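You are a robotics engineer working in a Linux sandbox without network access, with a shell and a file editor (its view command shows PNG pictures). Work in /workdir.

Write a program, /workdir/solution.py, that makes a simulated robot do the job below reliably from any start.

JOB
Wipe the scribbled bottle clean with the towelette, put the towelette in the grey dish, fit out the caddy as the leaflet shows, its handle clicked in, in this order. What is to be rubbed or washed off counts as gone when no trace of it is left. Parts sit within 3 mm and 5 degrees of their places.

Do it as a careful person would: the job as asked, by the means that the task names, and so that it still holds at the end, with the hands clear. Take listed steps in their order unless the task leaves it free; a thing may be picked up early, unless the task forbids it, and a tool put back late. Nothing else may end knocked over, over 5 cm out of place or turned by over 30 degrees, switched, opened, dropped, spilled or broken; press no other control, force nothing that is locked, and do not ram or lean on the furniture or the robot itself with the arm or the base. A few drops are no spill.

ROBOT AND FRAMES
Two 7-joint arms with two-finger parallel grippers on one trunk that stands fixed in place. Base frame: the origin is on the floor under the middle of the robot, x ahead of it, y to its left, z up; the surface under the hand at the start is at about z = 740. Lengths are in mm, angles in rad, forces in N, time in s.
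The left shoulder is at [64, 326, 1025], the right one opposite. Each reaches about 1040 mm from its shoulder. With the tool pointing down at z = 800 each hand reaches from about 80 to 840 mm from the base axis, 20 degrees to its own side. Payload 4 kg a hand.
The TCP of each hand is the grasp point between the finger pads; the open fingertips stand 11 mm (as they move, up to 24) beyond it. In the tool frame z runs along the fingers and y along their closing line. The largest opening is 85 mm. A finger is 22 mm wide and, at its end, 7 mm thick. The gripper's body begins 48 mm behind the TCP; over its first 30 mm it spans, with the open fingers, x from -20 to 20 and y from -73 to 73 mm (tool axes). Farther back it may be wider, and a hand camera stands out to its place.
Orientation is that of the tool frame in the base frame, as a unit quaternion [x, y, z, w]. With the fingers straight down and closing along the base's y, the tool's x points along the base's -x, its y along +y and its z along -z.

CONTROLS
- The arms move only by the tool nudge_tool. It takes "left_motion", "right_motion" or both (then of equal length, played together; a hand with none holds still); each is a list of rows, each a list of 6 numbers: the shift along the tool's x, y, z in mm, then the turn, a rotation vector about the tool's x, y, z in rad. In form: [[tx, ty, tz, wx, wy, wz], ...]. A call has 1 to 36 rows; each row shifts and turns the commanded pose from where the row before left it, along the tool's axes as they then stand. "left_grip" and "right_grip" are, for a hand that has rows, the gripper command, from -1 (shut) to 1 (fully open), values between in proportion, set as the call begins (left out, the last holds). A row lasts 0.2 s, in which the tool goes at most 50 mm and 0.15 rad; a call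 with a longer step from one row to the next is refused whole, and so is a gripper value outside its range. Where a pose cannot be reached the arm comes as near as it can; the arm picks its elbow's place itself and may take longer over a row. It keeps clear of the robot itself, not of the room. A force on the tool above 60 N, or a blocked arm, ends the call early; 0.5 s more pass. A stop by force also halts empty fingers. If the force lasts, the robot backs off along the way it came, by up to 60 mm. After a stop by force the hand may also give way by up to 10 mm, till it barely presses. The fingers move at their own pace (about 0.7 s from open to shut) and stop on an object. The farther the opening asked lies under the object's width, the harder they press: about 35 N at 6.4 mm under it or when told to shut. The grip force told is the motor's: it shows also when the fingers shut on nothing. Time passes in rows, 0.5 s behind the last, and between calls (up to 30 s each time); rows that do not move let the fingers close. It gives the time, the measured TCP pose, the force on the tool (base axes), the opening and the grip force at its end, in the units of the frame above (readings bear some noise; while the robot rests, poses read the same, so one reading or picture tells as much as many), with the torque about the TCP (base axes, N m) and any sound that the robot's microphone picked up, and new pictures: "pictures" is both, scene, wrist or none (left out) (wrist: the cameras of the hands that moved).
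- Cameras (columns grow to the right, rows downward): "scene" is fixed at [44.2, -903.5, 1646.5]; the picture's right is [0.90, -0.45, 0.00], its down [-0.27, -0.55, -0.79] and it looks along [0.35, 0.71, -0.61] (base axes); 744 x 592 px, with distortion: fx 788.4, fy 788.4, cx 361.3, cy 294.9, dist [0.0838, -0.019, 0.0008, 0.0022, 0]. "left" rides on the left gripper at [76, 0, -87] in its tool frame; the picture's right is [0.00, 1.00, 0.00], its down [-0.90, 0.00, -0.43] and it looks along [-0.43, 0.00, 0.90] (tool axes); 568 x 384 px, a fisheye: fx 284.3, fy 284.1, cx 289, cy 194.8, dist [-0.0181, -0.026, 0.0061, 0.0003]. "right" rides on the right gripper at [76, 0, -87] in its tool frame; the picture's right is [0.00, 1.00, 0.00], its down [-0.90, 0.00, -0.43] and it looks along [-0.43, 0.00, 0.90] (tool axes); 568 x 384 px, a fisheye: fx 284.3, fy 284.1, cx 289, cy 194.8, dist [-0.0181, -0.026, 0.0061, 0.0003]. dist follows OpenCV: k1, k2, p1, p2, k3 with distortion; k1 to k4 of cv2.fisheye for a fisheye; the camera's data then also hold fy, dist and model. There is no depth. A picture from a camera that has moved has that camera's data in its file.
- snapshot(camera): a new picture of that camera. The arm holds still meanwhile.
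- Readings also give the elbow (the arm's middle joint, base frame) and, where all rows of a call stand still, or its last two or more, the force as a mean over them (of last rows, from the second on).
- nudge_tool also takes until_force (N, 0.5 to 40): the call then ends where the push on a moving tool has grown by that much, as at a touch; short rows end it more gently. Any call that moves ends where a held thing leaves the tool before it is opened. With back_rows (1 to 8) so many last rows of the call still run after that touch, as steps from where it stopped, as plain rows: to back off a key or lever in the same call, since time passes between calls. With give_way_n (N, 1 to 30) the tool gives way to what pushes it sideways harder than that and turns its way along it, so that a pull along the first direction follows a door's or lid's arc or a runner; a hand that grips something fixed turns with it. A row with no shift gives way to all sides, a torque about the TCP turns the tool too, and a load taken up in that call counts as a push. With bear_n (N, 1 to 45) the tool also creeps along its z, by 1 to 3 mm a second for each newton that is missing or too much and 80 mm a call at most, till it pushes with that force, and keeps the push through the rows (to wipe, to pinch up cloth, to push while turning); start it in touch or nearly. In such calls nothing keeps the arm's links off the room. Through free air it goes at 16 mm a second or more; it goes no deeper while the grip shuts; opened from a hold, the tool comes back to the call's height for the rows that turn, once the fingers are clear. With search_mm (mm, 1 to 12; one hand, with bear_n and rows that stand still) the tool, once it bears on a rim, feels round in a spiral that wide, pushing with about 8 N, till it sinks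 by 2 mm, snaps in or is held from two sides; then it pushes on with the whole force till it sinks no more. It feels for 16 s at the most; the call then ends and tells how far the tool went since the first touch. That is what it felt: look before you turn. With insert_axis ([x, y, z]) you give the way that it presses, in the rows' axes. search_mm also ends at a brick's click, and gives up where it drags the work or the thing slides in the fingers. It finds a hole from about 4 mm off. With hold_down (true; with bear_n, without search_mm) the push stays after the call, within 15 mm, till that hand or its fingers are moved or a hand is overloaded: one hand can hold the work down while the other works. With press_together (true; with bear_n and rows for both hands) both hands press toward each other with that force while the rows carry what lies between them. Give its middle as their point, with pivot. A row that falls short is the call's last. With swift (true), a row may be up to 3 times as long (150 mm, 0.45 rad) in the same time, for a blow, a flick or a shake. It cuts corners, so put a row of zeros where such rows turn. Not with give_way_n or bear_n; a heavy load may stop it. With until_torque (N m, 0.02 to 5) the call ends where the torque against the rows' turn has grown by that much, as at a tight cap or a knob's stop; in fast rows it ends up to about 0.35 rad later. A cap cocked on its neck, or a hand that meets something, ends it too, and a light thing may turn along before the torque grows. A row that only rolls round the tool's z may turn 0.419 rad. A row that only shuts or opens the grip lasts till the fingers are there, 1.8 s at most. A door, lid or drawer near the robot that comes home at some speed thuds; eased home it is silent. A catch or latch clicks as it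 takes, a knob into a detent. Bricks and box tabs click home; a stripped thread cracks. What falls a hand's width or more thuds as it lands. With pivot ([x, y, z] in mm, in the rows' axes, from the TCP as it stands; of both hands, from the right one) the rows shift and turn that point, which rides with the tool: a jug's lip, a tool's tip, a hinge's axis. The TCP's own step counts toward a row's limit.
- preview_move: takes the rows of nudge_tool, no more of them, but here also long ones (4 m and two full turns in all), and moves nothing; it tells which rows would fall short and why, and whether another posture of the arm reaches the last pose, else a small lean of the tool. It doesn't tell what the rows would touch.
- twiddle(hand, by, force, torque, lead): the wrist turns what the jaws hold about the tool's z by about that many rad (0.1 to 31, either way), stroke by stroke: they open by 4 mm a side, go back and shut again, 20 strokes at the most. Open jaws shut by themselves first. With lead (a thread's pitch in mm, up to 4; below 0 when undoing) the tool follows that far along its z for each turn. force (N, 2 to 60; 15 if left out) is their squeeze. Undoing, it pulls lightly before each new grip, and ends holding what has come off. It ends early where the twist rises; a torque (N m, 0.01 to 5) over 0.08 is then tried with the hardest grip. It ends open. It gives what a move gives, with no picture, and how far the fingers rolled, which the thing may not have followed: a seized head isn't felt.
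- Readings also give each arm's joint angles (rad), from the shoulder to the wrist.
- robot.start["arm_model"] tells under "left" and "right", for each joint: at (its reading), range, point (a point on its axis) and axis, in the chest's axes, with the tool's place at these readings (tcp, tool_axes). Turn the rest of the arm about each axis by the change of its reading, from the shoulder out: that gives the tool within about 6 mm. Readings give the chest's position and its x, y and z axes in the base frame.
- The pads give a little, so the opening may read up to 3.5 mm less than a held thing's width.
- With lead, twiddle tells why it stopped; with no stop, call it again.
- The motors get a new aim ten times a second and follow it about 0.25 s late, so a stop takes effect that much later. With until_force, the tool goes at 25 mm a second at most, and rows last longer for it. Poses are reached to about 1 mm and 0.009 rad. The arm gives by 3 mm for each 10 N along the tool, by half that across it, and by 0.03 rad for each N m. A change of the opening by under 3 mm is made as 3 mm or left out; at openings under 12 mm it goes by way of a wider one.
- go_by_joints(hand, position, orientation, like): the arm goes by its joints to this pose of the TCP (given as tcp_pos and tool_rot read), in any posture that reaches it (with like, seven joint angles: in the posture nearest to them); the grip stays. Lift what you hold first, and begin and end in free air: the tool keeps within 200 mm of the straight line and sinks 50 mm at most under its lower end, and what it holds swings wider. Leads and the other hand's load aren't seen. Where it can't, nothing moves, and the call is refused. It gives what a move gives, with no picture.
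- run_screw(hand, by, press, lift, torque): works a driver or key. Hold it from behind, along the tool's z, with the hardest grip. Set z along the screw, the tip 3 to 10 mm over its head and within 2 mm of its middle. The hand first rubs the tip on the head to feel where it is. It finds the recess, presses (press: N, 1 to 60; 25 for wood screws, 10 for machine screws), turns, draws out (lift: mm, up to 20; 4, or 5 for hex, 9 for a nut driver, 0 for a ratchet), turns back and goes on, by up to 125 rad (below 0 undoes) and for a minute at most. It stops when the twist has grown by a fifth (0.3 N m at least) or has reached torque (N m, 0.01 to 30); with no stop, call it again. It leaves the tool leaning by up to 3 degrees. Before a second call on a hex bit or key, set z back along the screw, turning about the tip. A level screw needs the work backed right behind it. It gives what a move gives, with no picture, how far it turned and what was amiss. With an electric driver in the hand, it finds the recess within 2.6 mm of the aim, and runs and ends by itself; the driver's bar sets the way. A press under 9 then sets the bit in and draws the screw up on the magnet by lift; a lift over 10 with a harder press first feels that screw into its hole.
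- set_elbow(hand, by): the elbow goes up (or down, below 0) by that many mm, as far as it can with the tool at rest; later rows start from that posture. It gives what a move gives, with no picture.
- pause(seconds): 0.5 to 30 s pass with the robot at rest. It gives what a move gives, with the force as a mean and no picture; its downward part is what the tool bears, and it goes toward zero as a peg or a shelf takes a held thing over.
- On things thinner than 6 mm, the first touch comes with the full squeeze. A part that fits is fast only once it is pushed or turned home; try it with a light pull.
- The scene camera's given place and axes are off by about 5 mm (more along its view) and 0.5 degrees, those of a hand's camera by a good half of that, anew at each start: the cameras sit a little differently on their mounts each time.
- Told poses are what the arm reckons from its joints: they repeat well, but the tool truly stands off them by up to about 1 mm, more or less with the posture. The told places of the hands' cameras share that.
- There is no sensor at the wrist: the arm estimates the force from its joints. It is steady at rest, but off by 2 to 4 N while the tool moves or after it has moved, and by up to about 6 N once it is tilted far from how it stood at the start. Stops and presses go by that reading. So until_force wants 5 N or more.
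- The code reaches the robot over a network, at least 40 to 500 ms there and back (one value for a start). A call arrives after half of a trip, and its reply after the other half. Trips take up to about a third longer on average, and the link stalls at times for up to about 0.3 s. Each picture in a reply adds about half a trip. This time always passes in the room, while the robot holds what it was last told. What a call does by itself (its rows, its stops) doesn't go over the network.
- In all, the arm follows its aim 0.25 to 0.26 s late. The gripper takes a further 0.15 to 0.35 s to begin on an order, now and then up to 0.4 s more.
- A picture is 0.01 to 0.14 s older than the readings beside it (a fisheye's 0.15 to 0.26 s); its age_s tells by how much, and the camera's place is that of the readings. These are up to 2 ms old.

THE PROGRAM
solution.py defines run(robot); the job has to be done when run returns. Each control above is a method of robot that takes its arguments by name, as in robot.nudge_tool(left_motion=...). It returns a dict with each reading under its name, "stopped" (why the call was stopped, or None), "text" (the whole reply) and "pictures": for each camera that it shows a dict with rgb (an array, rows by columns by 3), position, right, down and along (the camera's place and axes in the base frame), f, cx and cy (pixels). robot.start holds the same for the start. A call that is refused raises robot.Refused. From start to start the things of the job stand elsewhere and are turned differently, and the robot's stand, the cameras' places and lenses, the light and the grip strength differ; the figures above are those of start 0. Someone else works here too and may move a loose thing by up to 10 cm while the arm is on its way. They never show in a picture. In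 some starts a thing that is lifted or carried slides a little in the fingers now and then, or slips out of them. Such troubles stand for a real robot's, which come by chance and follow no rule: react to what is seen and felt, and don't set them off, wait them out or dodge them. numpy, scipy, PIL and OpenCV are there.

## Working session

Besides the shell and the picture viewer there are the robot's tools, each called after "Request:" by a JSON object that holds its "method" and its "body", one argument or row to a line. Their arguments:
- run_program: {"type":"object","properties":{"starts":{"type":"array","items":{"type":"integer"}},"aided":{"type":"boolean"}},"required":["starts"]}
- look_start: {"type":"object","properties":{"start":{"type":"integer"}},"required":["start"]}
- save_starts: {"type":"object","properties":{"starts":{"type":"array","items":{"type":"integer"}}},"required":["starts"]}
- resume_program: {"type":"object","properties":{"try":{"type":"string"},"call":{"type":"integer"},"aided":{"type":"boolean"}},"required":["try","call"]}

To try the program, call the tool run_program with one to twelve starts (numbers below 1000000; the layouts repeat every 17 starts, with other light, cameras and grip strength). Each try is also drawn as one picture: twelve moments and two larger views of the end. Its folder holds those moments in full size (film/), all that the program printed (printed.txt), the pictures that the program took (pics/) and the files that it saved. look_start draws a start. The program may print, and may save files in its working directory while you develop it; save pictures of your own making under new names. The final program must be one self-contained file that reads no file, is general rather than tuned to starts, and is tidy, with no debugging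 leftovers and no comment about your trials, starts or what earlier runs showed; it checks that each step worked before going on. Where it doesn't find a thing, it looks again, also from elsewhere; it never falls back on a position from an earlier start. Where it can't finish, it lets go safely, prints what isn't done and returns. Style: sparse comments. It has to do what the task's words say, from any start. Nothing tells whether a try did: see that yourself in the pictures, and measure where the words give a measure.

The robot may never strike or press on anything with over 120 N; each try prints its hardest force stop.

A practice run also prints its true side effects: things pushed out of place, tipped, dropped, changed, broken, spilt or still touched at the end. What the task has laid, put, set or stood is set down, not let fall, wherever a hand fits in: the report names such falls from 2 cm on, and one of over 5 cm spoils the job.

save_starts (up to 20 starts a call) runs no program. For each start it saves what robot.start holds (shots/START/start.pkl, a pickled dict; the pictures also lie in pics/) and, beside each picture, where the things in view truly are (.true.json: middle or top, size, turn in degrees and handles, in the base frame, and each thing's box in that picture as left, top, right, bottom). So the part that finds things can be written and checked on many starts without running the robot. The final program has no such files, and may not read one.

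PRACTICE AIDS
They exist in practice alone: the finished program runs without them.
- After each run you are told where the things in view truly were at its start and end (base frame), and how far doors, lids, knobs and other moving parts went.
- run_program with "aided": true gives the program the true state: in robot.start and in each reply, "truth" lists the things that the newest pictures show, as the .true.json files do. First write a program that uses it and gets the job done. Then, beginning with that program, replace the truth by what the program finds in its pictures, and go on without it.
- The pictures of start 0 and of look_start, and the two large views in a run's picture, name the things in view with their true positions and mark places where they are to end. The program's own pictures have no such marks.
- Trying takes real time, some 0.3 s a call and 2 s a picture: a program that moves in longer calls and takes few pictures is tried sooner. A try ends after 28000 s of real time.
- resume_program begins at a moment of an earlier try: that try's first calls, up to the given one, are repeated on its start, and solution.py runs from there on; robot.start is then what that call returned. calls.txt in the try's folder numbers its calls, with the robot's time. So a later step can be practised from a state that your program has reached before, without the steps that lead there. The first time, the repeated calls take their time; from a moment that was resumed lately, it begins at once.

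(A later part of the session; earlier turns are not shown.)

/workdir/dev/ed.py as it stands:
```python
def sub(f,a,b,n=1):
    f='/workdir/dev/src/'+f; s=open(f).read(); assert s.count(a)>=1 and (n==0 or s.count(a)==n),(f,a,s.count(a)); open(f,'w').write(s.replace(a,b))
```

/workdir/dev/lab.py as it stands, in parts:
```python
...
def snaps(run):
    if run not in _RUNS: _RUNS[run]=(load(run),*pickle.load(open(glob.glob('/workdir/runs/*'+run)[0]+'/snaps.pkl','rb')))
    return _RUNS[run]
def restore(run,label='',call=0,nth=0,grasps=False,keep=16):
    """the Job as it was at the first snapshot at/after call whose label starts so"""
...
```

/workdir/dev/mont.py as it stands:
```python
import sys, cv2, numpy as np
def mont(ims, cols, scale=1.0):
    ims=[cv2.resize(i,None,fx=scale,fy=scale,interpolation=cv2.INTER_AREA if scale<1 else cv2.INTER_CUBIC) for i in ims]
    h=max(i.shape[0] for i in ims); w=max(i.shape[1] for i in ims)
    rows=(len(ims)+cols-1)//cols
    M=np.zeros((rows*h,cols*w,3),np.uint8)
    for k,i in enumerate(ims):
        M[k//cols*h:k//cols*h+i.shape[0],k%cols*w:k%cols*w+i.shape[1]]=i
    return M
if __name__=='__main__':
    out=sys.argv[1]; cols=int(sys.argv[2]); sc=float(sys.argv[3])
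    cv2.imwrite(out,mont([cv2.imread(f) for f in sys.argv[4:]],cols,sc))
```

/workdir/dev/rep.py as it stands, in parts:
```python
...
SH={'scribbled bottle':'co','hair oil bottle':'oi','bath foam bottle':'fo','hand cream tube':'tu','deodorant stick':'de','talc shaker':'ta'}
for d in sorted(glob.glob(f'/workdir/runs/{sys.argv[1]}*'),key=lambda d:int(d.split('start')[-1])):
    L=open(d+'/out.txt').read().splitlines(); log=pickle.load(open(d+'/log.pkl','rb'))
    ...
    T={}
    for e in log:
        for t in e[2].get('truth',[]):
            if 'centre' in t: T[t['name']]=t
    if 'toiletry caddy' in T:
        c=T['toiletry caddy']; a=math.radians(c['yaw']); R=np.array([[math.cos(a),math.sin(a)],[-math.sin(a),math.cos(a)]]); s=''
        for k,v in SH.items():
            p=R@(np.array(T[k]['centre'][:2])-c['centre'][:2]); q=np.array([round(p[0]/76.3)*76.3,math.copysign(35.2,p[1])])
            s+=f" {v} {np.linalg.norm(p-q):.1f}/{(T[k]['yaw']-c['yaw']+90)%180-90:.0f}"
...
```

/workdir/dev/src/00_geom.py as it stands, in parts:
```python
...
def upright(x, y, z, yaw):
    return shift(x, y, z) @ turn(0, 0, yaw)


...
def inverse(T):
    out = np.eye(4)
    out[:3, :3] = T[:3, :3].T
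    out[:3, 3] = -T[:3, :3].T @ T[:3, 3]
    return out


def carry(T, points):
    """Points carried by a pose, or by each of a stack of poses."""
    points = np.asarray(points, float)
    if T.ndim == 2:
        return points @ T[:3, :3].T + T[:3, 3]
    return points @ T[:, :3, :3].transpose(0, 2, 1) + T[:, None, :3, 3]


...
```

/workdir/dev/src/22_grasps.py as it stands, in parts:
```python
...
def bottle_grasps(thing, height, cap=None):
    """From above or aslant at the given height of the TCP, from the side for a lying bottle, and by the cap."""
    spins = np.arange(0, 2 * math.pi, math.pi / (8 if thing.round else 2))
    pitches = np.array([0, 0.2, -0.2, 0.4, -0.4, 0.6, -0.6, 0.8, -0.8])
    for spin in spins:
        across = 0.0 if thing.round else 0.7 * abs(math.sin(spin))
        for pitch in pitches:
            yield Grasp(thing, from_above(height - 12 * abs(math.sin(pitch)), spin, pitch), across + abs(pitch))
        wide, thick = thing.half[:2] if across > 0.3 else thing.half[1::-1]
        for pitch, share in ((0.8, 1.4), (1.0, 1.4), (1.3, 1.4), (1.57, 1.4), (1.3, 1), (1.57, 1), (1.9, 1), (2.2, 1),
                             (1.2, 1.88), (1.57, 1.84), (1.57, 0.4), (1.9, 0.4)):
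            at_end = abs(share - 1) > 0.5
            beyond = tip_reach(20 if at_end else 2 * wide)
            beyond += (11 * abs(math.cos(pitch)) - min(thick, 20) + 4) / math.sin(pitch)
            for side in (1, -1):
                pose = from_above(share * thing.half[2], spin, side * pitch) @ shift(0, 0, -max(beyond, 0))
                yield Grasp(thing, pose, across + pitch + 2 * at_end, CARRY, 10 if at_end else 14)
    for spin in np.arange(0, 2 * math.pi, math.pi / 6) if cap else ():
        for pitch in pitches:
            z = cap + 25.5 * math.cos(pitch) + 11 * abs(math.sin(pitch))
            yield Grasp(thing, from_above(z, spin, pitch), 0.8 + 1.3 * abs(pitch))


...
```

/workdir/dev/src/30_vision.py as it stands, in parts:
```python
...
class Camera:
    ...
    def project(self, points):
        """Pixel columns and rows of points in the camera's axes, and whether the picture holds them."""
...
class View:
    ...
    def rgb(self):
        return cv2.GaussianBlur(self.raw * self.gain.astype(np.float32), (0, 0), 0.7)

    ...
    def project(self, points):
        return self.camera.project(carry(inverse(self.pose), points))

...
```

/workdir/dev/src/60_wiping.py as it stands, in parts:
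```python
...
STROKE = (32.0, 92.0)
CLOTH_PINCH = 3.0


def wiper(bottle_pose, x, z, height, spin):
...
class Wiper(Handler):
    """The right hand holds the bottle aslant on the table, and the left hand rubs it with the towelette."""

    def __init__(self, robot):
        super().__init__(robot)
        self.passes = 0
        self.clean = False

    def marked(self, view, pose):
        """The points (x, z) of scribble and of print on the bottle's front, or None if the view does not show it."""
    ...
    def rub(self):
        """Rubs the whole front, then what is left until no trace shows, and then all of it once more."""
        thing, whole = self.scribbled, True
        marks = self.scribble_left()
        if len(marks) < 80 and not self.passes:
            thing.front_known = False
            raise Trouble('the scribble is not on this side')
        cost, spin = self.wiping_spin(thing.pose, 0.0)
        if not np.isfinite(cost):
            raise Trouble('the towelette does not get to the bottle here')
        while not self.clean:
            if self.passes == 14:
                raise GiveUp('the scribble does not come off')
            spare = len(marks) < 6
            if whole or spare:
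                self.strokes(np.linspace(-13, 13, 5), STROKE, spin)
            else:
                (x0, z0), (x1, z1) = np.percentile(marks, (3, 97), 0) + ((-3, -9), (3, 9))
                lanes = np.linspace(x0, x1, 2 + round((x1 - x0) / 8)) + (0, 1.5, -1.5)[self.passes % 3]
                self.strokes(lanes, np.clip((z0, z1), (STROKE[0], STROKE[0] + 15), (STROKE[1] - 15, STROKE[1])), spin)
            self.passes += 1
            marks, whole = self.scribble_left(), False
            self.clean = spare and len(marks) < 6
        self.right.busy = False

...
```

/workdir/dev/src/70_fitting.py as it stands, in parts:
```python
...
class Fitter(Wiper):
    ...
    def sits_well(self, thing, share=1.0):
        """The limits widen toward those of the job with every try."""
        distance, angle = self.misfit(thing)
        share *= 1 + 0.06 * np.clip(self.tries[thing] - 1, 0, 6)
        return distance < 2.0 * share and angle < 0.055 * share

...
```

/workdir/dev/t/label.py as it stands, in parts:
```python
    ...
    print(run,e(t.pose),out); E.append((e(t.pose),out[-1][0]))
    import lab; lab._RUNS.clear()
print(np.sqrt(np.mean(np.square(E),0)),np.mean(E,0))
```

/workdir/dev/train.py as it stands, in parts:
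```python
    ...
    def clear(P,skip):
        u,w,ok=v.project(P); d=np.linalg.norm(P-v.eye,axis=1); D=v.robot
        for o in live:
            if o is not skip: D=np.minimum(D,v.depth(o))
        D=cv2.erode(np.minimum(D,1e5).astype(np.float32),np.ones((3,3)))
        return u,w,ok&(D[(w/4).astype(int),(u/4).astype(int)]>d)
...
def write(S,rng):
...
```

```bash
cd /workdir/dev; python3 - <<'E'
from ed import sub
sub('22_grasps.py','''        for pitch, share in ((0.8, 1.4), (1.0, 1.4), (1.3, 1.4), (1.57, 1.4), (1.3, 1), (1.57, 1), (1.9, 1), (2.2, 1),
                             (1.2, 1.88), (1.57, 1.84), (1.57, 0.4), (1.9, 0.4)):''','''        for pitch, share in ((0.8, 1.4), (1.0, 1.4), (1.3, 1.4), (1.57, 1.4), (0.75, 0.8), (1.0, 0.85), (1.3, 1),
                             (1.57, 1), (1.9, 1), (2.2, 1), (1.2, 1.88), (1.57, 1.84), (1.57, 0.4), (1.9, 0.4)):''')
E
python3 t/lying.py tube 6;  python3 t/lying.py 0 4; python3 t/lying.py 5 3
```

```text
start17 UP c2.0 s0.08 lean1.3 d89 | UP c1.7 s0.24 lean1.0 d186 | UP c2.0 s0.08 lean1.3 d2 | UP c1.7 s0.25 lean1.0 d99 | UP c2.0 s0.08 lean1.3 d48
start18 lay c2.6 s0.26 lean0.3 d276 | lay c2.6 s0.53 lean0.3 d54 | UP c1.4 s0.29 lean0.8 d55 | UP c1.4 s0.57 lean0.8 d150 | UP c1.4 s0.57 lean0.8 d247
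start19 UP c1.4 s0.28 lean0.8 d195 | UP c1.4 s0.31 lean0.8 d70 | UP c2.0 s0.05 lean1.3 d352 | UP c1.7 s0.26 lean1.0 d336 | UP c1.4 s0.45 lean0.8 d153
start20 UP c1.4 s0.40 lean0.8 d169 | UP c2.0 s0.05 lean1.3 d82 | lay c2.6 s0.39 lean0.3 d170 | lay c2.3 s0.36 lean0.0 d168 | UP c1.7 s0.23 lean1.0 d228
start21 UP c1.4 s0.50 lean0.8 d152 | UP c1.4 s0.30 lean0.8 d41 | UP c1.4 s0.49 lean0.8 d157 | UP c1.4 s0.39 lean0.8 d233 | UP c2.0 s0.08 lean1.3 d29
start25 UP c1.7 s0.32 lean1.0 d147 | UP c1.7 s0.25 lean1.0 d162 | UP c1.7 s0.34 lean1.0 d104 | UP c1.7 s0.26 lean1.0 d96 | NOWAY
[(0.8, 21, 93), (0.8, 30, 57), (1.0, 21, 91), (1.0, 30, 58), (1.3, 20, 87), (1.3, 27, 63), (1.4, 40, 59), (1.6, 20, 84), (1.6, 27, 60), (1.7, 40, 58), (1.9, 28, 56), (2.0, 41, 63), (2.2, 29, 53), (2.3, 41, 60), (2.6, 41, 56), (2.9, 41, 52), (3.2, 10, 117), (3.6, 10, 110), (3.6, 32, 24), (3.9, 32, 20), (4.3, 35, 24), (4.6, 35, 19)]
start17 UP c2.0 s0.23 lean1.3 d268 | UP c1.7 s0.20 lean1.0 d84 | UP c1.7 s0.23 lean1.0 d84 | UP c1.7 s0.31 lean1.0 d498 | lay c2.0 s0.26 lean0.3 d182
start18 UP c4.3 s0.07 lean1.6 d41 | UP c1.4 s0.30 lean0.8 d61 | UP c1.5 s0.29 lean0.8 d152 | UP c1.4 s0.43 lean0.8 d153 | UP c2.0 s0.21 lean1.3 d201
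start19 UP c4.3 s0.37 lean1.6 d285 | lay c2.3 s0.40 lean0.0 d326 | UP c4.3 s0.21 lean1.6 d46 | UP c3.9 s0.23 lean1.2 d40 | UP c4.3 s0.37 lean1.6 d243
start20 UP c1.5 s0.28 lean0.8 d74 | UP c1.7 s0.13 lean1.0 d114 | UP c3.9 s0.24 lean1.2 d107 | UP c1.7 s0.23 lean1.0 d10 | UP c4.3 s0.09 lean1.6 d88
[(0.8, 32, 62), (0.8, 32, 101), (1.0, 32, 63), (1.0, 32, 99), (1.3, 32, 69), (1.3, 32, 95), (1.4, 54, 64), (1.5, 54, 103), (1.6, 32, 66), (1.6, 32, 92), (1.7, 54, 63), (1.7, 54, 100), (1.9, 32, 62), (2.0, 54, 69), (2.0, 54, 95), (2.2, 32, 59), (2.3, 54, 66), (2.3, 54, 92), (2.6, 54, 62), (2.9, 54, 58), (3.2, 27, 128), (3.6, 27, 121), (3.6, 32, 26), (3.9, 27, 130), (3.9, 32, 23), (4.3, 27, 121), (4.3, 54, 26), (4.6, 54, 21)]
start17 UP c1.3 s0.24 lean1.3 d228 | UP c1.0 s0.23 lean1.0 d184 | UP c1.3 s0.32 lean1.3 d79 | UP c1.0 s0.21 lean1.0 d229 | UP c1.0 s0.59 lean1.0 d14
start18 UP c3.2 s0.20 lean1.2 d157 | UP c3.6 s0.10 lean1.6 d107 | UP c0.8 s0.30 lean0.8 d86 | UP c0.8 s0.55 lean0.8 d149 | UP c0.8 s0.27 lean0.8 d244
start19 UP c0.8 s0.49 lean0.8 d281 | UP c0.8 s0.23 lean0.8 d156 | UP c1.3 s0.34 lean1.3 d248 | UP c1.0 s0.24 lean1.0 d233 | UP c0.6 s0.26 lean0.6 d188
[(0.8, 44, 54), (0.8, 44, 87), (1.0, 44, 54), (1.0, 44, 86), (1.3, 44, 59), (1.3, 44, 82), (1.6, 44, 57), (1.6, 44, 80), (1.9, 44, 54), (2.2, 44, 51), (3.2, 41, 112), (3.6, 41, 105), (3.6, 44, 23), (3.9, 44, 19)]
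```

```bash
cd /workdir/dev; cat t/faces.py; for s in 100 101 102 103 104 105 106 107 108 110 111; do echo -n "$s: "; grep "marked ->" ../runs/018_start$s/out.txt | sed 's/.*-> //' | tr '\n' ' '; echo; done
```

```text
import sys; sys.path.insert(0,"/workdir/dev")
from lab import *
rows=[]
for run in sys.argv[1:]:
    log,sn,shots=snaps(run); ims=[]
    for n in sorted({s[0] for s in sn if s[1].startswith('marked')}):
        J=restore(run,'marked',n,keep=2); t=J.scribbled; h=J.holder(t)
        v=[v for v in J.views if not h or v.side==h.side][-1]
        u,w,_=v.project(carry(t.pose,(0,0,55))); s=2
        im=cv2.resize(np.clip(v.rgb()*1.5,0,255).astype(np.uint8)[...,::-1],None,fx=s,fy=s,interpolation=cv2.INTER_CUBIC)
        im=cv2.getRectSubPix(im,(230,380),(float(u*s),float(w*s))); cv2.putText(im,str(n),(3,15),0,.5,(0,255,255))
        ims.append(im)
    ims=(ims+[np.zeros_like(ims[0])]*8)[:8]; rows.append(np.hstack(ims))
cv2.imwrite('/tmp/a.png',np.vstack(rows))
100: (0, 0) None None (1654, 865) (1494, 894) (0, 815) (0, 484) 
101: None (0, 0) (1735, 827) (1586, 837) (0, 230) (0, 99) 
102: (1694, 666) (1520, 828) (8, 365) (0, 0) (17, 0) (0, 0) (4, 0) 
103: (1837, 768) (1474, 823) (0, 0) (0, 0) 
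104: (1645, 905) (1573, 842) (0, 424) (0, 4) 
105: (0, 10) None None (1837, 839) (1610, 824) (0, 654) (10, 245) (0, 829) (0, 858) (0, 0) 
106: None (0, 0) (1834, 747) (1618, 864) (0, 840) (0, 741) 
107: None (1693, 845) (1502, 895) (73, 883) (0, 209) (0, 164) 
108: (1796, 949) (1620, 883) (0, 700) (0, 0) 
110: None (1751, 755) (1583, 848) (0, 535) (0, 0) 
111: None (33, 0) (1937, 893) (1563, 892) (0, 860) (0, 231) 
```

```bash
cd /workdir/dev; python3 t/faces.py 018_start102 018_start103 018_start105; grep -n "def marks" -A32 src/35_finding.py
```

```text
69:    def marks(self, pose):
70-        """Where thin light lines lie on the front of the scribbled bottle, and where that can be told."""
71-        x, z = np.meshgrid(FACE_X, FACE_Z)
72-        bulge = np.clip((np.abs(x) - 10) / 17, 0, 1)
73-        rgb, square = self.skin(pose, np.dstack([x, -1 - 15 * np.sqrt(1 - bulge ** 2), z]), (0, -1, 0))
74-        level = np.log(cv2.GaussianBlur(rgb[..., 1], (0, 0), 0.8) + 12)
75-        clear = ndimage.minimum_filter(square, (13, 5)) > 0.2
76-        return clear * (level - ndimage.grey_opening(ndimage.median_filter(level, 3), (19, 1))), clear
77-
78-    def edges(self, pose):
79-        """Points of the outline, of colour borders and of a top's rim, their outward ways, and both colours."""
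80-        thing, view = self.thing, self.view
81-        eye = carry(inverse(pose), view.eye)
82-        toward = unit(eye - thing.edge_points)
83-        front = np.einsum('nfi,ni->nf', thing.edge_faces[..., :3], toward) > 0
84-        colours = thing.edge_faces[..., 3].astype(int)
85-        crown = (thing.edge_points[:, 2] > thing.crown) & (toward[:, 2] > 0.3)
86-        border = front.all(1) & ((colours[:, 0] != colours[:, 1]) | crown)
87-        across = np.cross(toward, thing.edge_runs)
88-        length = np.linalg.norm(across, axis=1)
89-        keep = ((front[:, 0] != front[:, 1]) | border) & (length > 0.3 * np.linalg.norm(thing.edge_runs, axis=1))
90-        points, border, length = thing.edge_points[keep], border[keep], length[keep]
91-        ways = unit(across[keep]) * np.where(front[keep, :1], 1, -1)
92-        inner = np.where(front[keep, 0], *colours[keep].T)
93-        outer = np.where(border, colours[keep, 1], -1)
94-        distance = np.linalg.norm(points - eye, axis=1)
95-        beside = box_hits(eye, unit(points + 3 * ways - eye), thing.boxes, -0.5, 0.3)
96-        keep = border | np.isinf(beside) | ((beside > distance - 6) & (inner != thing.colour))
97-        points, ways = carry(pose, points), ways @ pose[:3, :3].T
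98-        u, v, shown = view.project(points)
99-        keep &= shown & (coarse(ndimage.minimum_filter(self.near, 3), u, v) > distance - 8)
100-        return points[keep], ways[keep], inner[keep], outer[keep], length[keep]
101-
```

View /tmp/a.png

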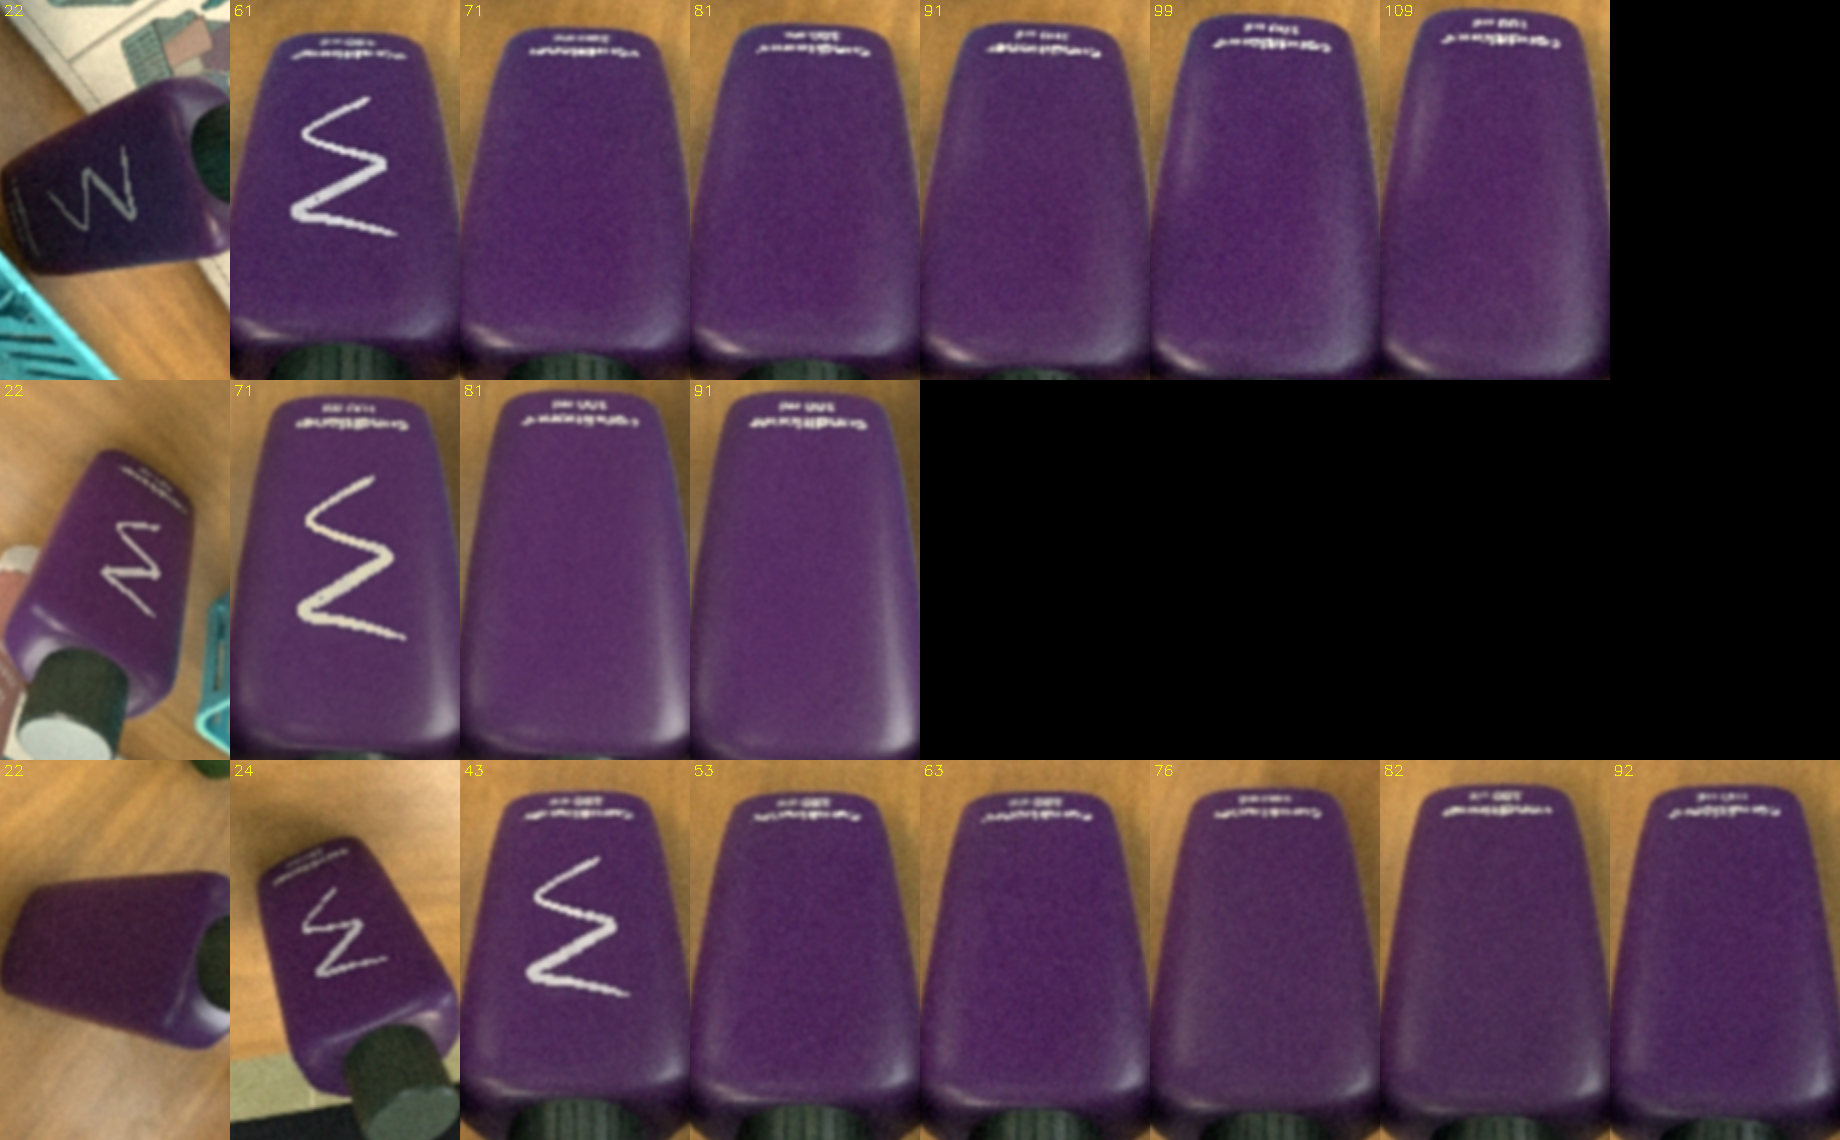

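```bash
cd /workdir/dev; cat > t/dish.py <<'E'
import sys; sys.path.insert(0,"/workdir/dev")
from lab import *
ims=[]
for d in sorted(glob.glob(f'/workdir/runs/{sys.argv[1]}*')):
    run=os.path.basename(d); log,sn,shots=snaps(run)
    ns=[s[0] for s in sn if s[1].startswith('plan long')]
    if not ns: continue
    J=restore(run,'plan long',keep=3); v=J.views[-1]; u,w,_=v.project(J.dish.centre)
    im=cv2.getRectSubPix(np.clip(v.rgb()*1.1,0,255).astype(np.uint8)[...,::-1].copy(),(260,260),(float(u),float(w)))
    im=cv2.resize(im,None,fx=1.4,fy=1.4,interpolation=cv2.INTER_CUBIC); cv2.putText(im,run,(3,15),0,.5,(0,255,255)); ims.append(im)
    print(run,[{k:t[k] for k in t if k not in('box',)} for t in log[-1][2].get('truth',[]) if t['name']=='towelette'][:1] if len(sys.argv)>2 else '')
    _RUNS.clear()
ims+=[np.zeros_like(ims[0])]*(-len(ims)%4)
cv2.imwrite('/tmp/a.png',np.vstack([np.hstack(ims[i:i+4]) for i in range(0,len(ims),4)]))
E
python3 t/dish.py 018 1 | cut -c1-420; python3 - <<'E'
from ed import sub
sub('60_wiping.py','''            spare = len(marks) < 6
''','''            spare = len(marks) < NOISE_MARKS * (1 + self.passes)
''')
sub('60_wiping.py','''spare and len(marks) < 6''','''spare and len(marks) < NOISE_MARKS * (1 + self.passes)''')
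sub('60_wiping.py','''CLOTH_PINCH = 3.0
''','''CLOTH_PINCH = 3.0
NOISE_MARKS = 5
''')
E
```

```text
018_start100 [{'name': 'towelette', 'centre': [416.0, 402.0, 752.0], 'corners': [[362.0, 425.0, 744.0], [377.0, 334.0, 745.0], [485.0, 394.0, 745.0], [439.0, 473.0, 755.0]], 'top_z': 767.0, 'own_corners': [[362.0, 425.0, 744.0], [377.0, 334.0, 745.0], [485.0, 394.0, 745.0], [439.0, 473.0, 755.0]], 'lies_open': 0.53}]Traceback (most recent call last):
  File "/workdir/dev/t/dish.py", line 12, in <module>
    _RUNS.clear()
    ^^^^^
NameError: name '_RUNS' is not defined
```

View /tmp/a.png

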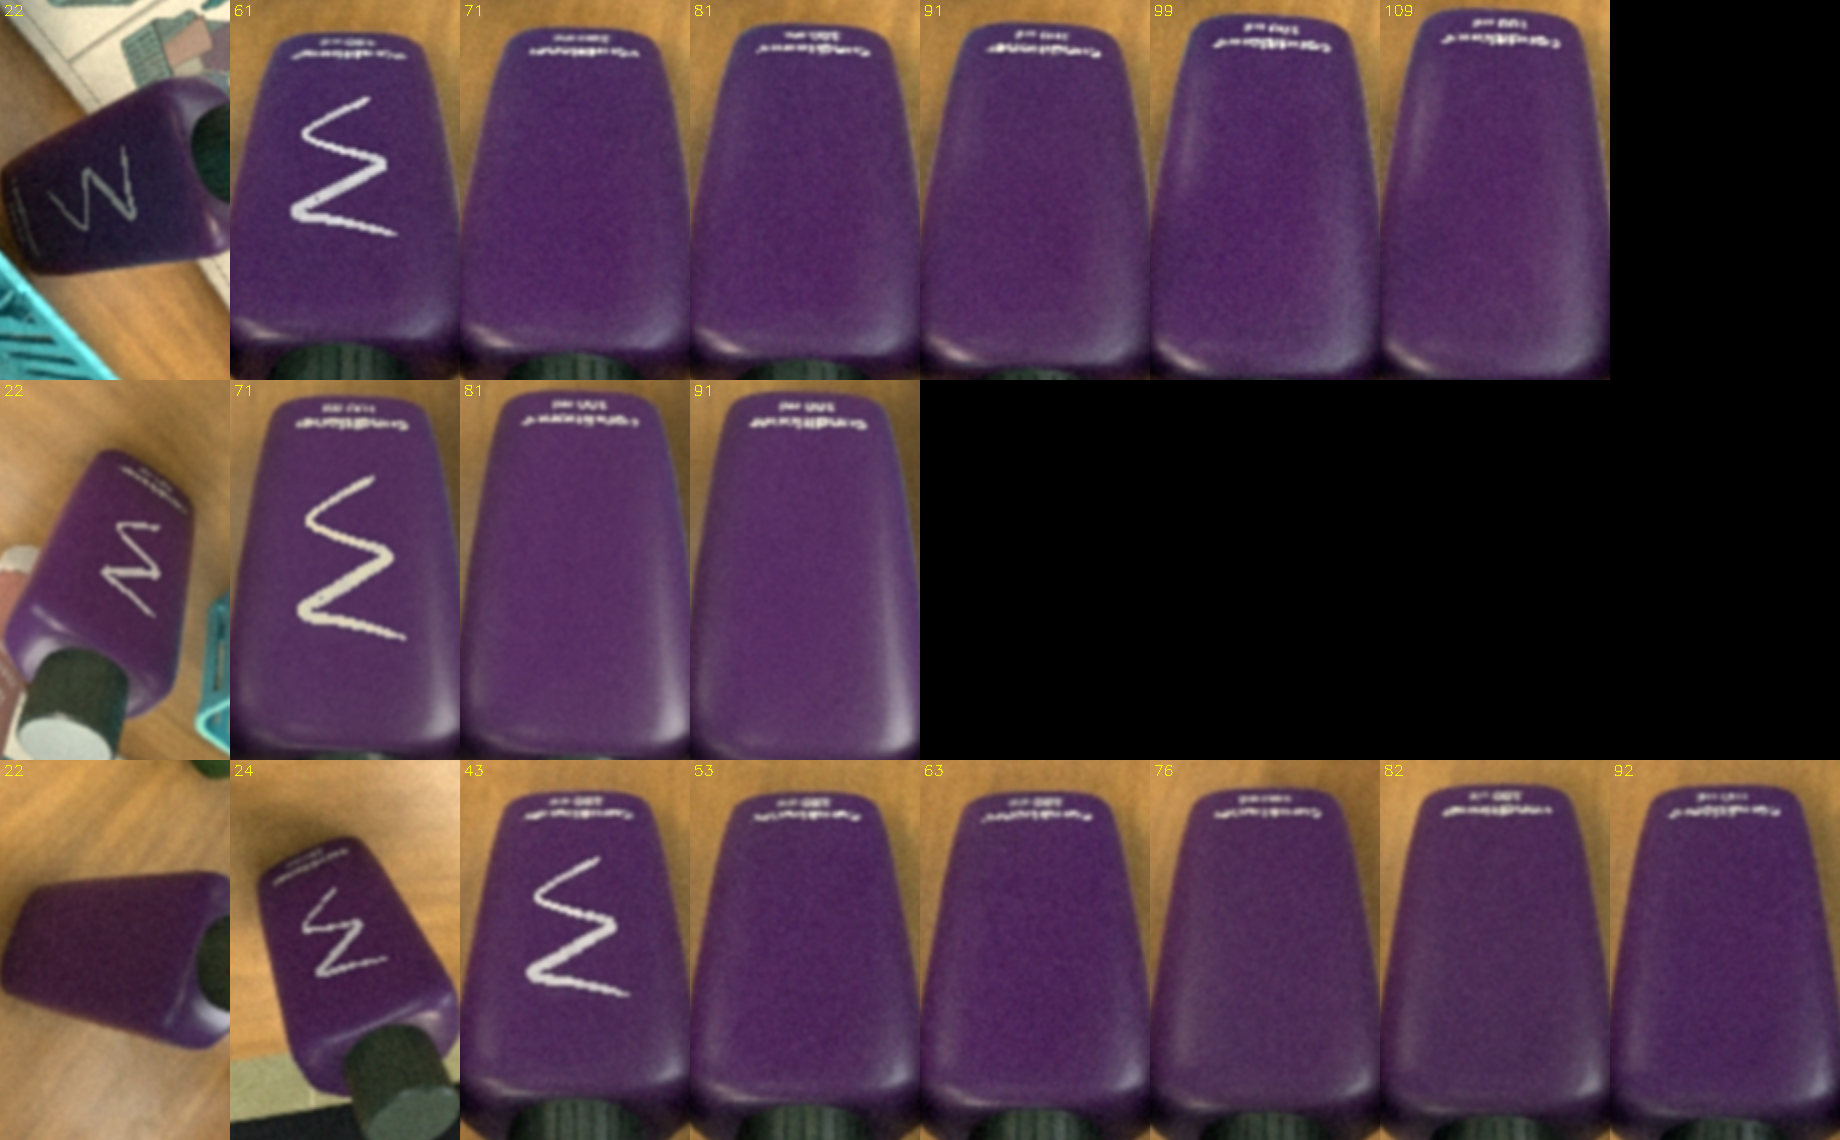

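```bash
cd /workdir/dev; python3 - <<'E'
s=open('t/dish.py').read()
s=s.replace("    _RUNS.clear()","    import lab; lab._RUNS.clear()")
s=s.replace("""    print(run,[{k:t[k] for k in t if k not in('box',)} for t in log[-1][2].get('truth',[]) if t['name']=='towelette'][:1] if len(sys.argv)>2 else '')""","""    T={}
    for e in log:
        for t in e[2].get('truth',[]):
            if 'centre' in t: T[t['name']]=t
    if T:
        D=inverse(upright(*T['grey dish']['centre'][:2],740,math.radians(T['grey dish']['yaw'])))
        print(run,carry(D,T['towelette']['centre']).round(),carry(D,np.array(T['towelette']['corners'])).round().tolist(),T['towelette']['top_z'])""")
open('t/dish.py','w').write(s)
E
python3 t/dish.py 018 | cut -c1-220
```

```text
018_start100 [ 3. -0. 12.] [[-26.0, -51.0, 4.0], [66.0, -47.0, 5.0], [19.0, 67.0, 5.0], [-65.0, 31.0, 15.0]] 767.0
018_start101 [-3.  8. 12.] [[-46.0, -45.0, 15.0], [52.0, -17.0, 31.0], [34.0, 39.0, 18.0], [-62.0, 46.0, 5.0]] 776.0
018_start103 [ 6. 14. 14.] [[55.0, -44.0, 12.0], [55.0, 56.0, 14.0], [-39.0, 33.0, 21.0], [-44.0, -27.0, 17.0]] 777.0
018_start104 [ 5.  3. 14.] [[-47.0, -18.0, 10.0], [62.0, -53.0, 7.0], [57.0, 66.0, 18.0], [-33.0, 47.0, 38.0]] 778.0
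018_start105 [-9.  8. 12.] [[-39.0, -63.0, 5.0], [36.0, -16.0, 26.0], [10.0, 56.0, 22.0], [-69.0, 58.0, 4.0]] 770.0
018_start106 [ -3. -19.  14.] [[-31.0, -68.0, 4.0], [50.0, -69.0, 18.0], [32.0, 37.0, 10.0], [-67.0, 21.0, 4.0]] 775.0
018_start107 [-3.  1. 14.] [[22.0, -56.0, 15.0], [21.0, 63.0, 26.0], [-49.0, 55.0, 10.0], [-71.0, -36.0, 11.0]] 777.0
018_start110 [ 0. -2. 13.] [[-54.0, -27.0, 30.0], [57.0, -38.0, 11.0], [48.0, 55.0, 5.0], [-43.0, 26.0, 31.0]] 775.0
018_start111 [-2. -1. 15.] [[-63.0, -44.0, 7.0], [56.0, -50.0, 25.0], [49.0, 13.0, 13.0], [-29.0, 46.0, 5.0]] 781.0
```

View /tmp/a.png

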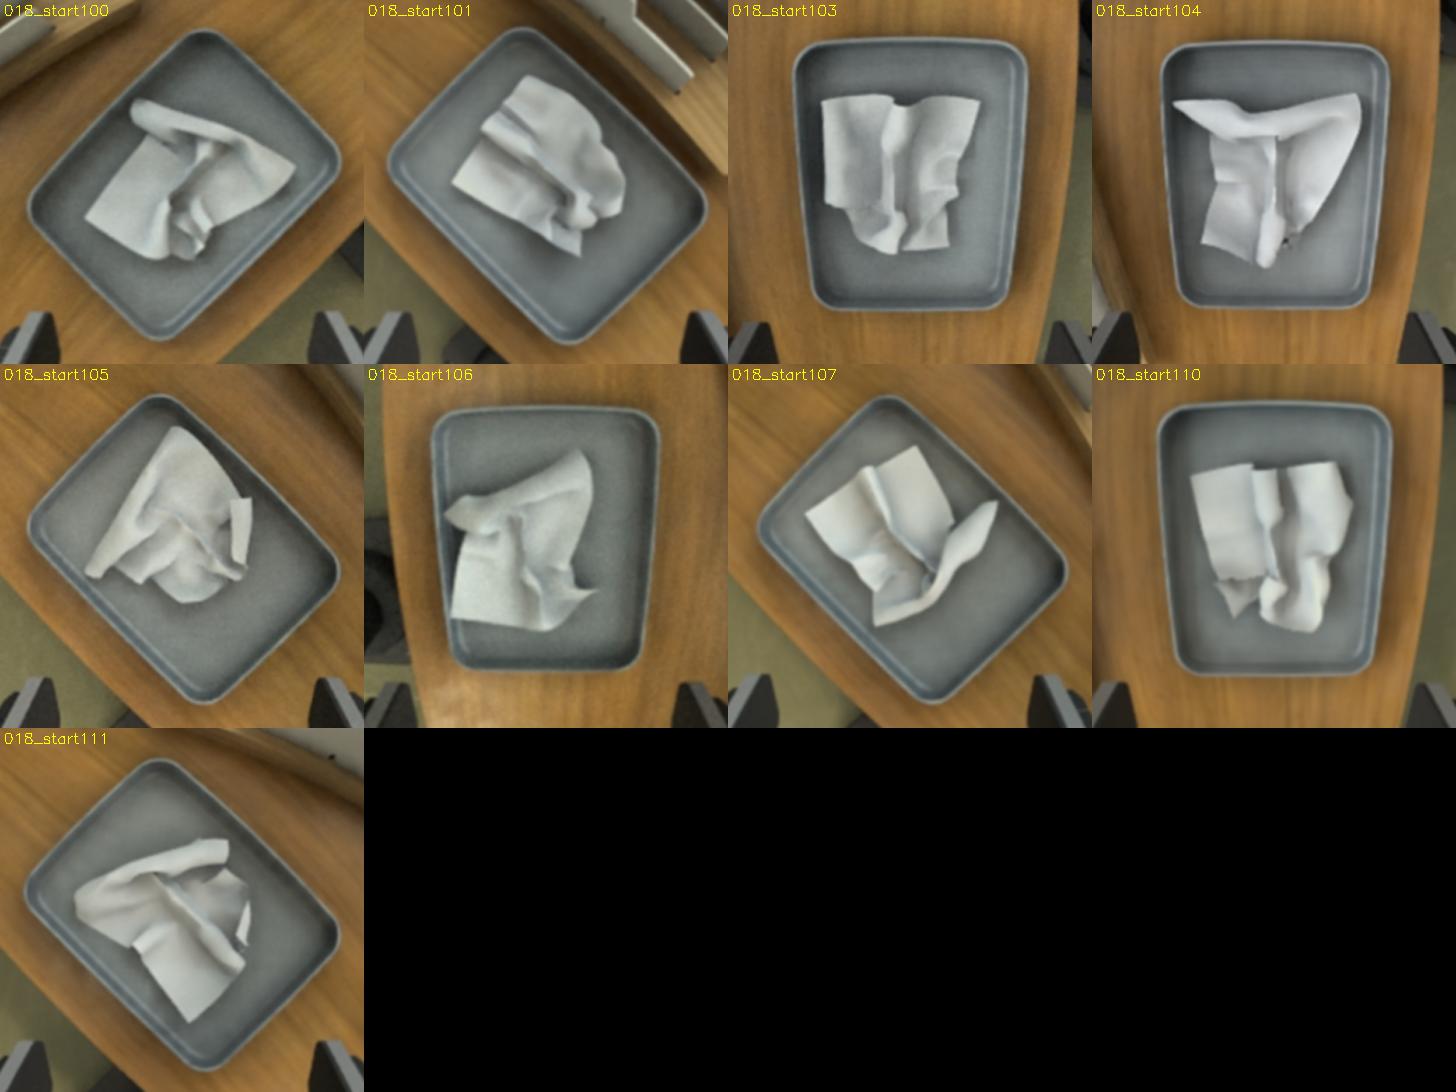

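```bash
cd /workdir/dev; cat t/final.py; python3 t/final.py 018 2>&1 | cut -c1-260; grep -n "talc" ../runs/018_start101/out.txt | cut -c1-150 | tail -12; grep -n "bath foam\|hair oil" ../runs/018_start110/out.txt | cut -c1-150 | tail -14
```

```text
"""per run: estimated vs true position of each bottle in the caddy frame at the last review"""
import sys; sys.path.insert(0,"/workdir/dev")
from lab import *
import lab
A=[];B=[]
for d in sorted(glob.glob('/workdir/runs/%s*'%sys.argv[1])):
    log=pickle.load(open(d+'/log.pkl','rb')); sn=pickle.load(open(d+'/snaps.pkl','rb'))[0]
    k=[i for i,s in enumerate(sn) if s[1].startswith('review')]
    if not k: continue
    n,_,S=[s for s in sn[k[-1]:] if s[1].startswith('plan')][0]
    T={}
    for e in log[:n]:
        for t in e[2].get('truth',[]):
            if 'centre' in t: T[NAMES.get(t['name'],t['name'])]=t
    C=S['things']['caddy'][0]; c=T['caddy']; a=yaw_of(C)+wrap(math.radians(c['yaw'])-yaw_of(C),math.pi)
    s=f"{d[-7:]} dyaw {math.degrees(yaw_of(C)-a):4.1f}"; ra=[];rb=[]
    for b in ('conditioner bottle','hair oil','bath foam','hand cream','deodorant','talc'):
        P=S['places'][b][0]; est=(inverse(C)@S['things'][b][0])[:2,3]-P[:2,3]
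        tr=carry(inverse(upright(*c['centre'][:2],740,a)),T[b]['centre'])[:2]-P[:2,3]
        sg=np.sign(S['places']['hair oil'][0][1,3]); est*=sg; tr*=sg
        s+=f" {b[:2]} {est[0]:4.1f},{est[1]:4.1f}|{tr[0]:4.1f},{tr[1]:4.1f}"; ra.append(est); rb.append(tr)
    print(s); A.append(ra); B.append(rb)
A,B=np.array(A),np.array(B); print('est',A.mean(0).ravel(),A.std((0,1)));print('true',B.mean(0).ravel(),B.std((0,1)),(A-B).std((0,1)))
tart101 dyaw  0.2 co  0.6,-0.1| 0.6,-0.9 ha  0.9, 0.4| 0.8,-0.3 ba -0.3, 0.3|-0.8,-0.6 ha -0.1, 1.6| 0.8, 0.6 de  0.6, 0.4| 0.5,-0.1 ta -0.6, 2.1|-1.0, 1.8
tart103 dyaw -0.4 co -0.8,-0.8|-0.1,-0.9 ha -0.4, 1.0|-0.4, 0.8 ba -0.3, 0.7|-0.7,-0.5 ha -0.3, 1.6|-1.3, 1.5 de -0.5,-0.2|-0.6,-0.8 ta -0.1, 1.7|-0.9, 0.9
tart104 dyaw -0.5 co -0.0, 0.9| 0.7, 0.9 ha -0.9,-0.2|-0.3, 0.0 ba -0.4, 1.1|-0.2, 0.0 ha -0.8, 1.5| 0.4, 2.0 de -0.2,-0.3| 0.3,-0.0 ta  0.1, 1.2| 0.5, 1.0
tart105 dyaw -0.4 co  1.1,-0.2| 0.9, 1.1 ha -1.0,-0.3|-1.4,-0.2 ba  0.3, 1.2| 0.3, 0.5 ha -1.3, 0.3|-0.3, 1.5 de  0.1, 0.2|-0.6, 0.2 ta -1.6,-1.4|-1.9,-1.1
tart106 dyaw  0.1 co -0.3,-0.3|-0.1,-0.6 ha -0.2,-0.2|-0.7, 0.1 ba -0.5, 0.2|-0.3, 0.8 ha  1.1, 0.3| 0.5, 0.2 de -1.3,-0.0|-1.3, 0.1 ta -1.3, 0.4|-1.9, 0.9
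tart107 dyaw  0.3 co -0.5, 0.1|-0.5,-0.5 ha -0.6,-0.7|-0.8,-0.2 ba -0.5, 0.0|-1.0, 1.2 ha  0.7, 1.1| 1.1, 0.8 de  0.1, 0.0|-0.2, 0.2 ta  0.4, 1.1| 0.6, 1.5
tart110 dyaw  0.4 co  0.1, 1.2| 0.1, 0.6 ha  0.2,-0.2| 0.1,-0.1 ba  0.8,-0.8| 0.1, 0.3 ha -1.0,-1.4|-0.3,-2.3 de  2.1, 0.3| 2.0, 0.9 ta  0.1, 0.1| 1.0, 1.3
tart111 dyaw  0.0 co -0.7, 0.4|-0.9, 0.9 ha -0.2,-1.9|-0.3,-2.1 ba  1.1,-0.1| 1.6,-0.2 ha  0.9, 0.8| 0.4, 0.1 de -1.2, 0.9|-0.8, 0.2 ta -0.4, 1.2| 0.0, 1.2
est [-0.07  0.16 -0.28 -0.25  0.04  0.35 -0.1   0.71 -0.05  0.16 -0.43  0.81] [0.76 0.84]
true [ 0.09  0.07 -0.37 -0.23 -0.12  0.18  0.16  0.56 -0.09  0.08 -0.45  0.93] [0.84 0.9 ] [0.5  0.64]
17:    talc [ 530. -378.  797.] y110 t0 ERR [ 1.6 -1.1  0.1] 52.0 t0
148:[278] plan talc -> (goal right <seat c0.0 w44> [540 -47 744] None)
149:[278] take right talc <seat c0.0 w44>
150: [280] track talc -> [527 -378 797] y110 t0 ERR [-0.8 -0.5 0.1] 52.0 t0
158: [302] track talc -> [541 -47 801] y-116 t0 ERR [0.3 -0.3 0.2] 52.2 t0 misfit 1.6 0.0
159:[298] inspect talc -> True
166: [306] track talc -> [542 -48 801] y-116 t0 ERR [0.6 -1.3 0.3] 52.3 t0 misfit 2.2 0.0
134: [246] track bath foam -> [714 79 807] y93 t0 ERR [-0.3 -0.5 0.2] -2.9 t0 misfit 2.3 2.3
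140: [262] track bath foam -> [711 81 808] y98 t0 ERR [-0.9 -0.7 0.7] -0.6 t0 misfit 0.8 3.0
141:[258] inspect bath foam -> True
220: [405] track hair oil -> [704 156 809] y-85 t0 ERR [-0.5 -0.4 0.6] -2.6 t0 misfit 2.3 0.0
221: [405] track bath foam -> [712 81 807] y99 t0 ERR [-0.4 -0.6 0.4] -0.1 t0 misfit 0.8 3.4
227: [409] track hair oil -> [704 156 808] y-85 t0 ERR [-0.7 -0.3 0.5] -2.6 t0 misfit 2.2 0.0
228:[405] inspect hair oil -> False
229:[409] plan hair oil -> (goal left <seat c0.0 w38> [704 158 745] None)
230:[409] take left hair oil <seat c0.0 w38>
231: [411] track hair oil -> [705 156 808] y-85 t0 ERR [-0.4 -0.4 0.5] -2.6 t0 misfit 2.3 0.0
237: [429] track hair oil -> [705 157 809] y-85 t0 ERR [0.2 -1.1 0.6] -2.6 t0 misfit 0.7 0.0
238:[425] inspect hair oil -> True
241: [433] track hair oil -> [705 157 809] y-85 t0 ERR [-0 -1 0.5] -2.6 t0 misfit 0.4 0.0
242: [433] track bath foam -> [712 80 807] y97 t0 ERR [-0.4 -1.7 0.5] -2.3 t0 misfit 1.2 1.3
```

```bash
cd /workdir/dev; sed -i 's/return distance < 2.0 \* share and angle < 0.055 \* share/return distance < 1.85 * share and angle < 0.052 * share/; s/share \*= 1 + 0.06 \* np.clip/share *= 1 + 0.07 * np.clip/' src/70_fitting.py; (python3 t/plan.py 011_start17 011_start18 011_start19 011_start20 011_start21 011_start25 011_start26 011_start27 > /tmp/p1.txt 2>&1 &) ; python3 t/plan.py 011_start28 011_start29 011_start30 011_start31 006_start6 007_start5 007_start7 > /tmp/p2.txt 2>&1; sleep 20; cat /tmp/p1.txt /tmp/p2.txt | sed 's/ goal//g' | cut -c1-330
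```

```text
011_start17 5 W rest l s0.0 at [ 460. -100.  740.] | W r w0.5 [654. -42.] n118 c1.2 | long d l s0.0 | first  l s0.0 | second l s0.0 | condit l s0.0 | hair o l s0.2 | bath f l s0.0 | hand c r s0.2 | deodor l s0.2 | talc l s0.0 | handle l s0.0
011_start18 1 W rest r s0.0 at [ 480. -180.  740.] | W r w0.5 [507.  83.] n4 c0.6 | long d l s0.1 | first  l s0.3 | second l s0.1 | condit l s0.2 | hair o r s0.0 | bath f r s0.0 | hand c r s0.2 | deodor r s0.0 | talc r s0.0 | handle l s0.2
011_start19 1 W r w0.5 [ 507. -217.] n9 c1.6 | long d l s0.0 | first  l s0.0 | second l s0.0 | condit l s0.0 | hair o l s0.2 | bath f l s0.9 | hand c l s0.6 | deodor r s0.2 | talc r s0.2 | handle l s0.2
011_start20 2 W r w1.0 [ 527. -293.] n91 c1.8 | long d l s0.0 | first  l s0.0 | second l s0.0 | condit l s0.0 | hair o l s0.0 | bath f r s0.2 | hand c l s0.2 | deodor l s0.0 | talc r s0.0 | handle l s0.0
011_start21 1 W r w0.5 [580. 158.] n74 c0.2 | long d l s0.1 | first  l s0.1 | second l s0.3 | condit r s0.0 | hair o r s0.2 | bath f r s0.0 | hand c l s0.6 | deodor r s0.0 | talc l s0.2 | handle l s0.4
011_start25 1 W r w0.5 [507.  83.] n24 c0.6 | long d l s0.1 | first  l s0.0 | second l s0.0 | condit l s0.2 | hair o l s0.4 | bath f l s0.2 | hand c l s0.2 | deodor r s0.6 | talc r s0.4 | handle l s0.4
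011_start26 1 W r w0.5 [480. 208.] n38 c0.6 | long d l s0.0 | first  l s0.0 | second l s0.0 | condit r s1.1 | hair o l s0.2 | bath f r s0.2 | hand c r s0.2 | deodor l s0.0 | talc r s0.0 | handle l s0.2
011_start27 1 W r w1.0 [532. 158.] n21 c0.0 | long d l s0.1 | first  l s0.3 | second l s0.0 | condit l s0.4 | hair o l s0.2 | bath f r s1.1 | hand c r s0.6 | deodor r s0.4 | talc r s0.4 | handle l s0.2
011_start28 1 W r w0.5 [507. 108.] n27 c0.4 | long d l s0.1 | first  l s0.3 | second l s0.1 | condit r s0.2 | hair o r s0.4 | bath f r s0.0 | hand c r s0.0 | deodor r s0.4 | talc r s0.2 | handle l s0.2
011_start29 1 W r w0.5 [532. -67.] n42 c0.9 | long d l s0.0 | first  l s0.0 | second l s0.0 | condit l s0.0 | hair o l s0.2 | bath f r s0.2 | hand c l s0.4 | deodor r s0.0 | talc r s0.0 | handle l s0.2
011_start30 1 W r w1.0 [488. 228.] n42 c1.1 | long d l s0.0 | first  l s0.0 | second l s0.0 | condit l s0.2 | hair o l s0.4 | bath f l s0.0 | hand c l s0.4 | deodor l s0.0 | talc l s0.2 | handle l s0.2
011_start31 3 W rest r s0.0 at [ 420. -240.  740.] | W rest r s0.0 at [ 420. -240.  740.] | W rest r s0.0 at [ 420. -240.  740.] | long d l s0.0 | first  l s0.0 | second l s0.0 | condit r s0.0 | hair o l s0.2 | bath f r s0.0 | hand c r s0.0 | deodor r s0.0 | talc r s0.0 | handle l s0.0
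006_start6 7 W rest l s0.0 at [ 360. -180.  740.] | W rest l s0.0 at [ 360. -180.  740.] | W rest l s0.0 at [ 360. -180.  740.] | long d l s0.0 | first  l s0.0 | second l s0.0 | condit l s0.0 | hair o r s0.0 | bath f r s0.0 | hand c r s0.2 | deodor l s0.0 | talc l s0.0 | handle l s0.0
007_start5 6 W rest l s0.0 at [420. -60. 740.] | W rest r s0.0 at [420. -60. 740.] | W rest r s0.0 at [420. -60. 740.] | long d l s0.0 | first  l s0.0 | second l s0.0 | condit l s0.0 | hair o l s0.2 | bath f r s0.0 | hand c r s0.2 | deodor l s0.0 | talc r s0.0 | handle l s0.0
007_start7 2 W r w1.0 [ 552. -268.] n120 c1.1 | long d l s0.0 | first  l s0.0 | second l s0.0 | condit l s0.0 | hair o l s0.0 | bath f r s0.0 | hand c l s0.0 | deodor l s0.0 | talc r s0.0 | handle l s0.0
```

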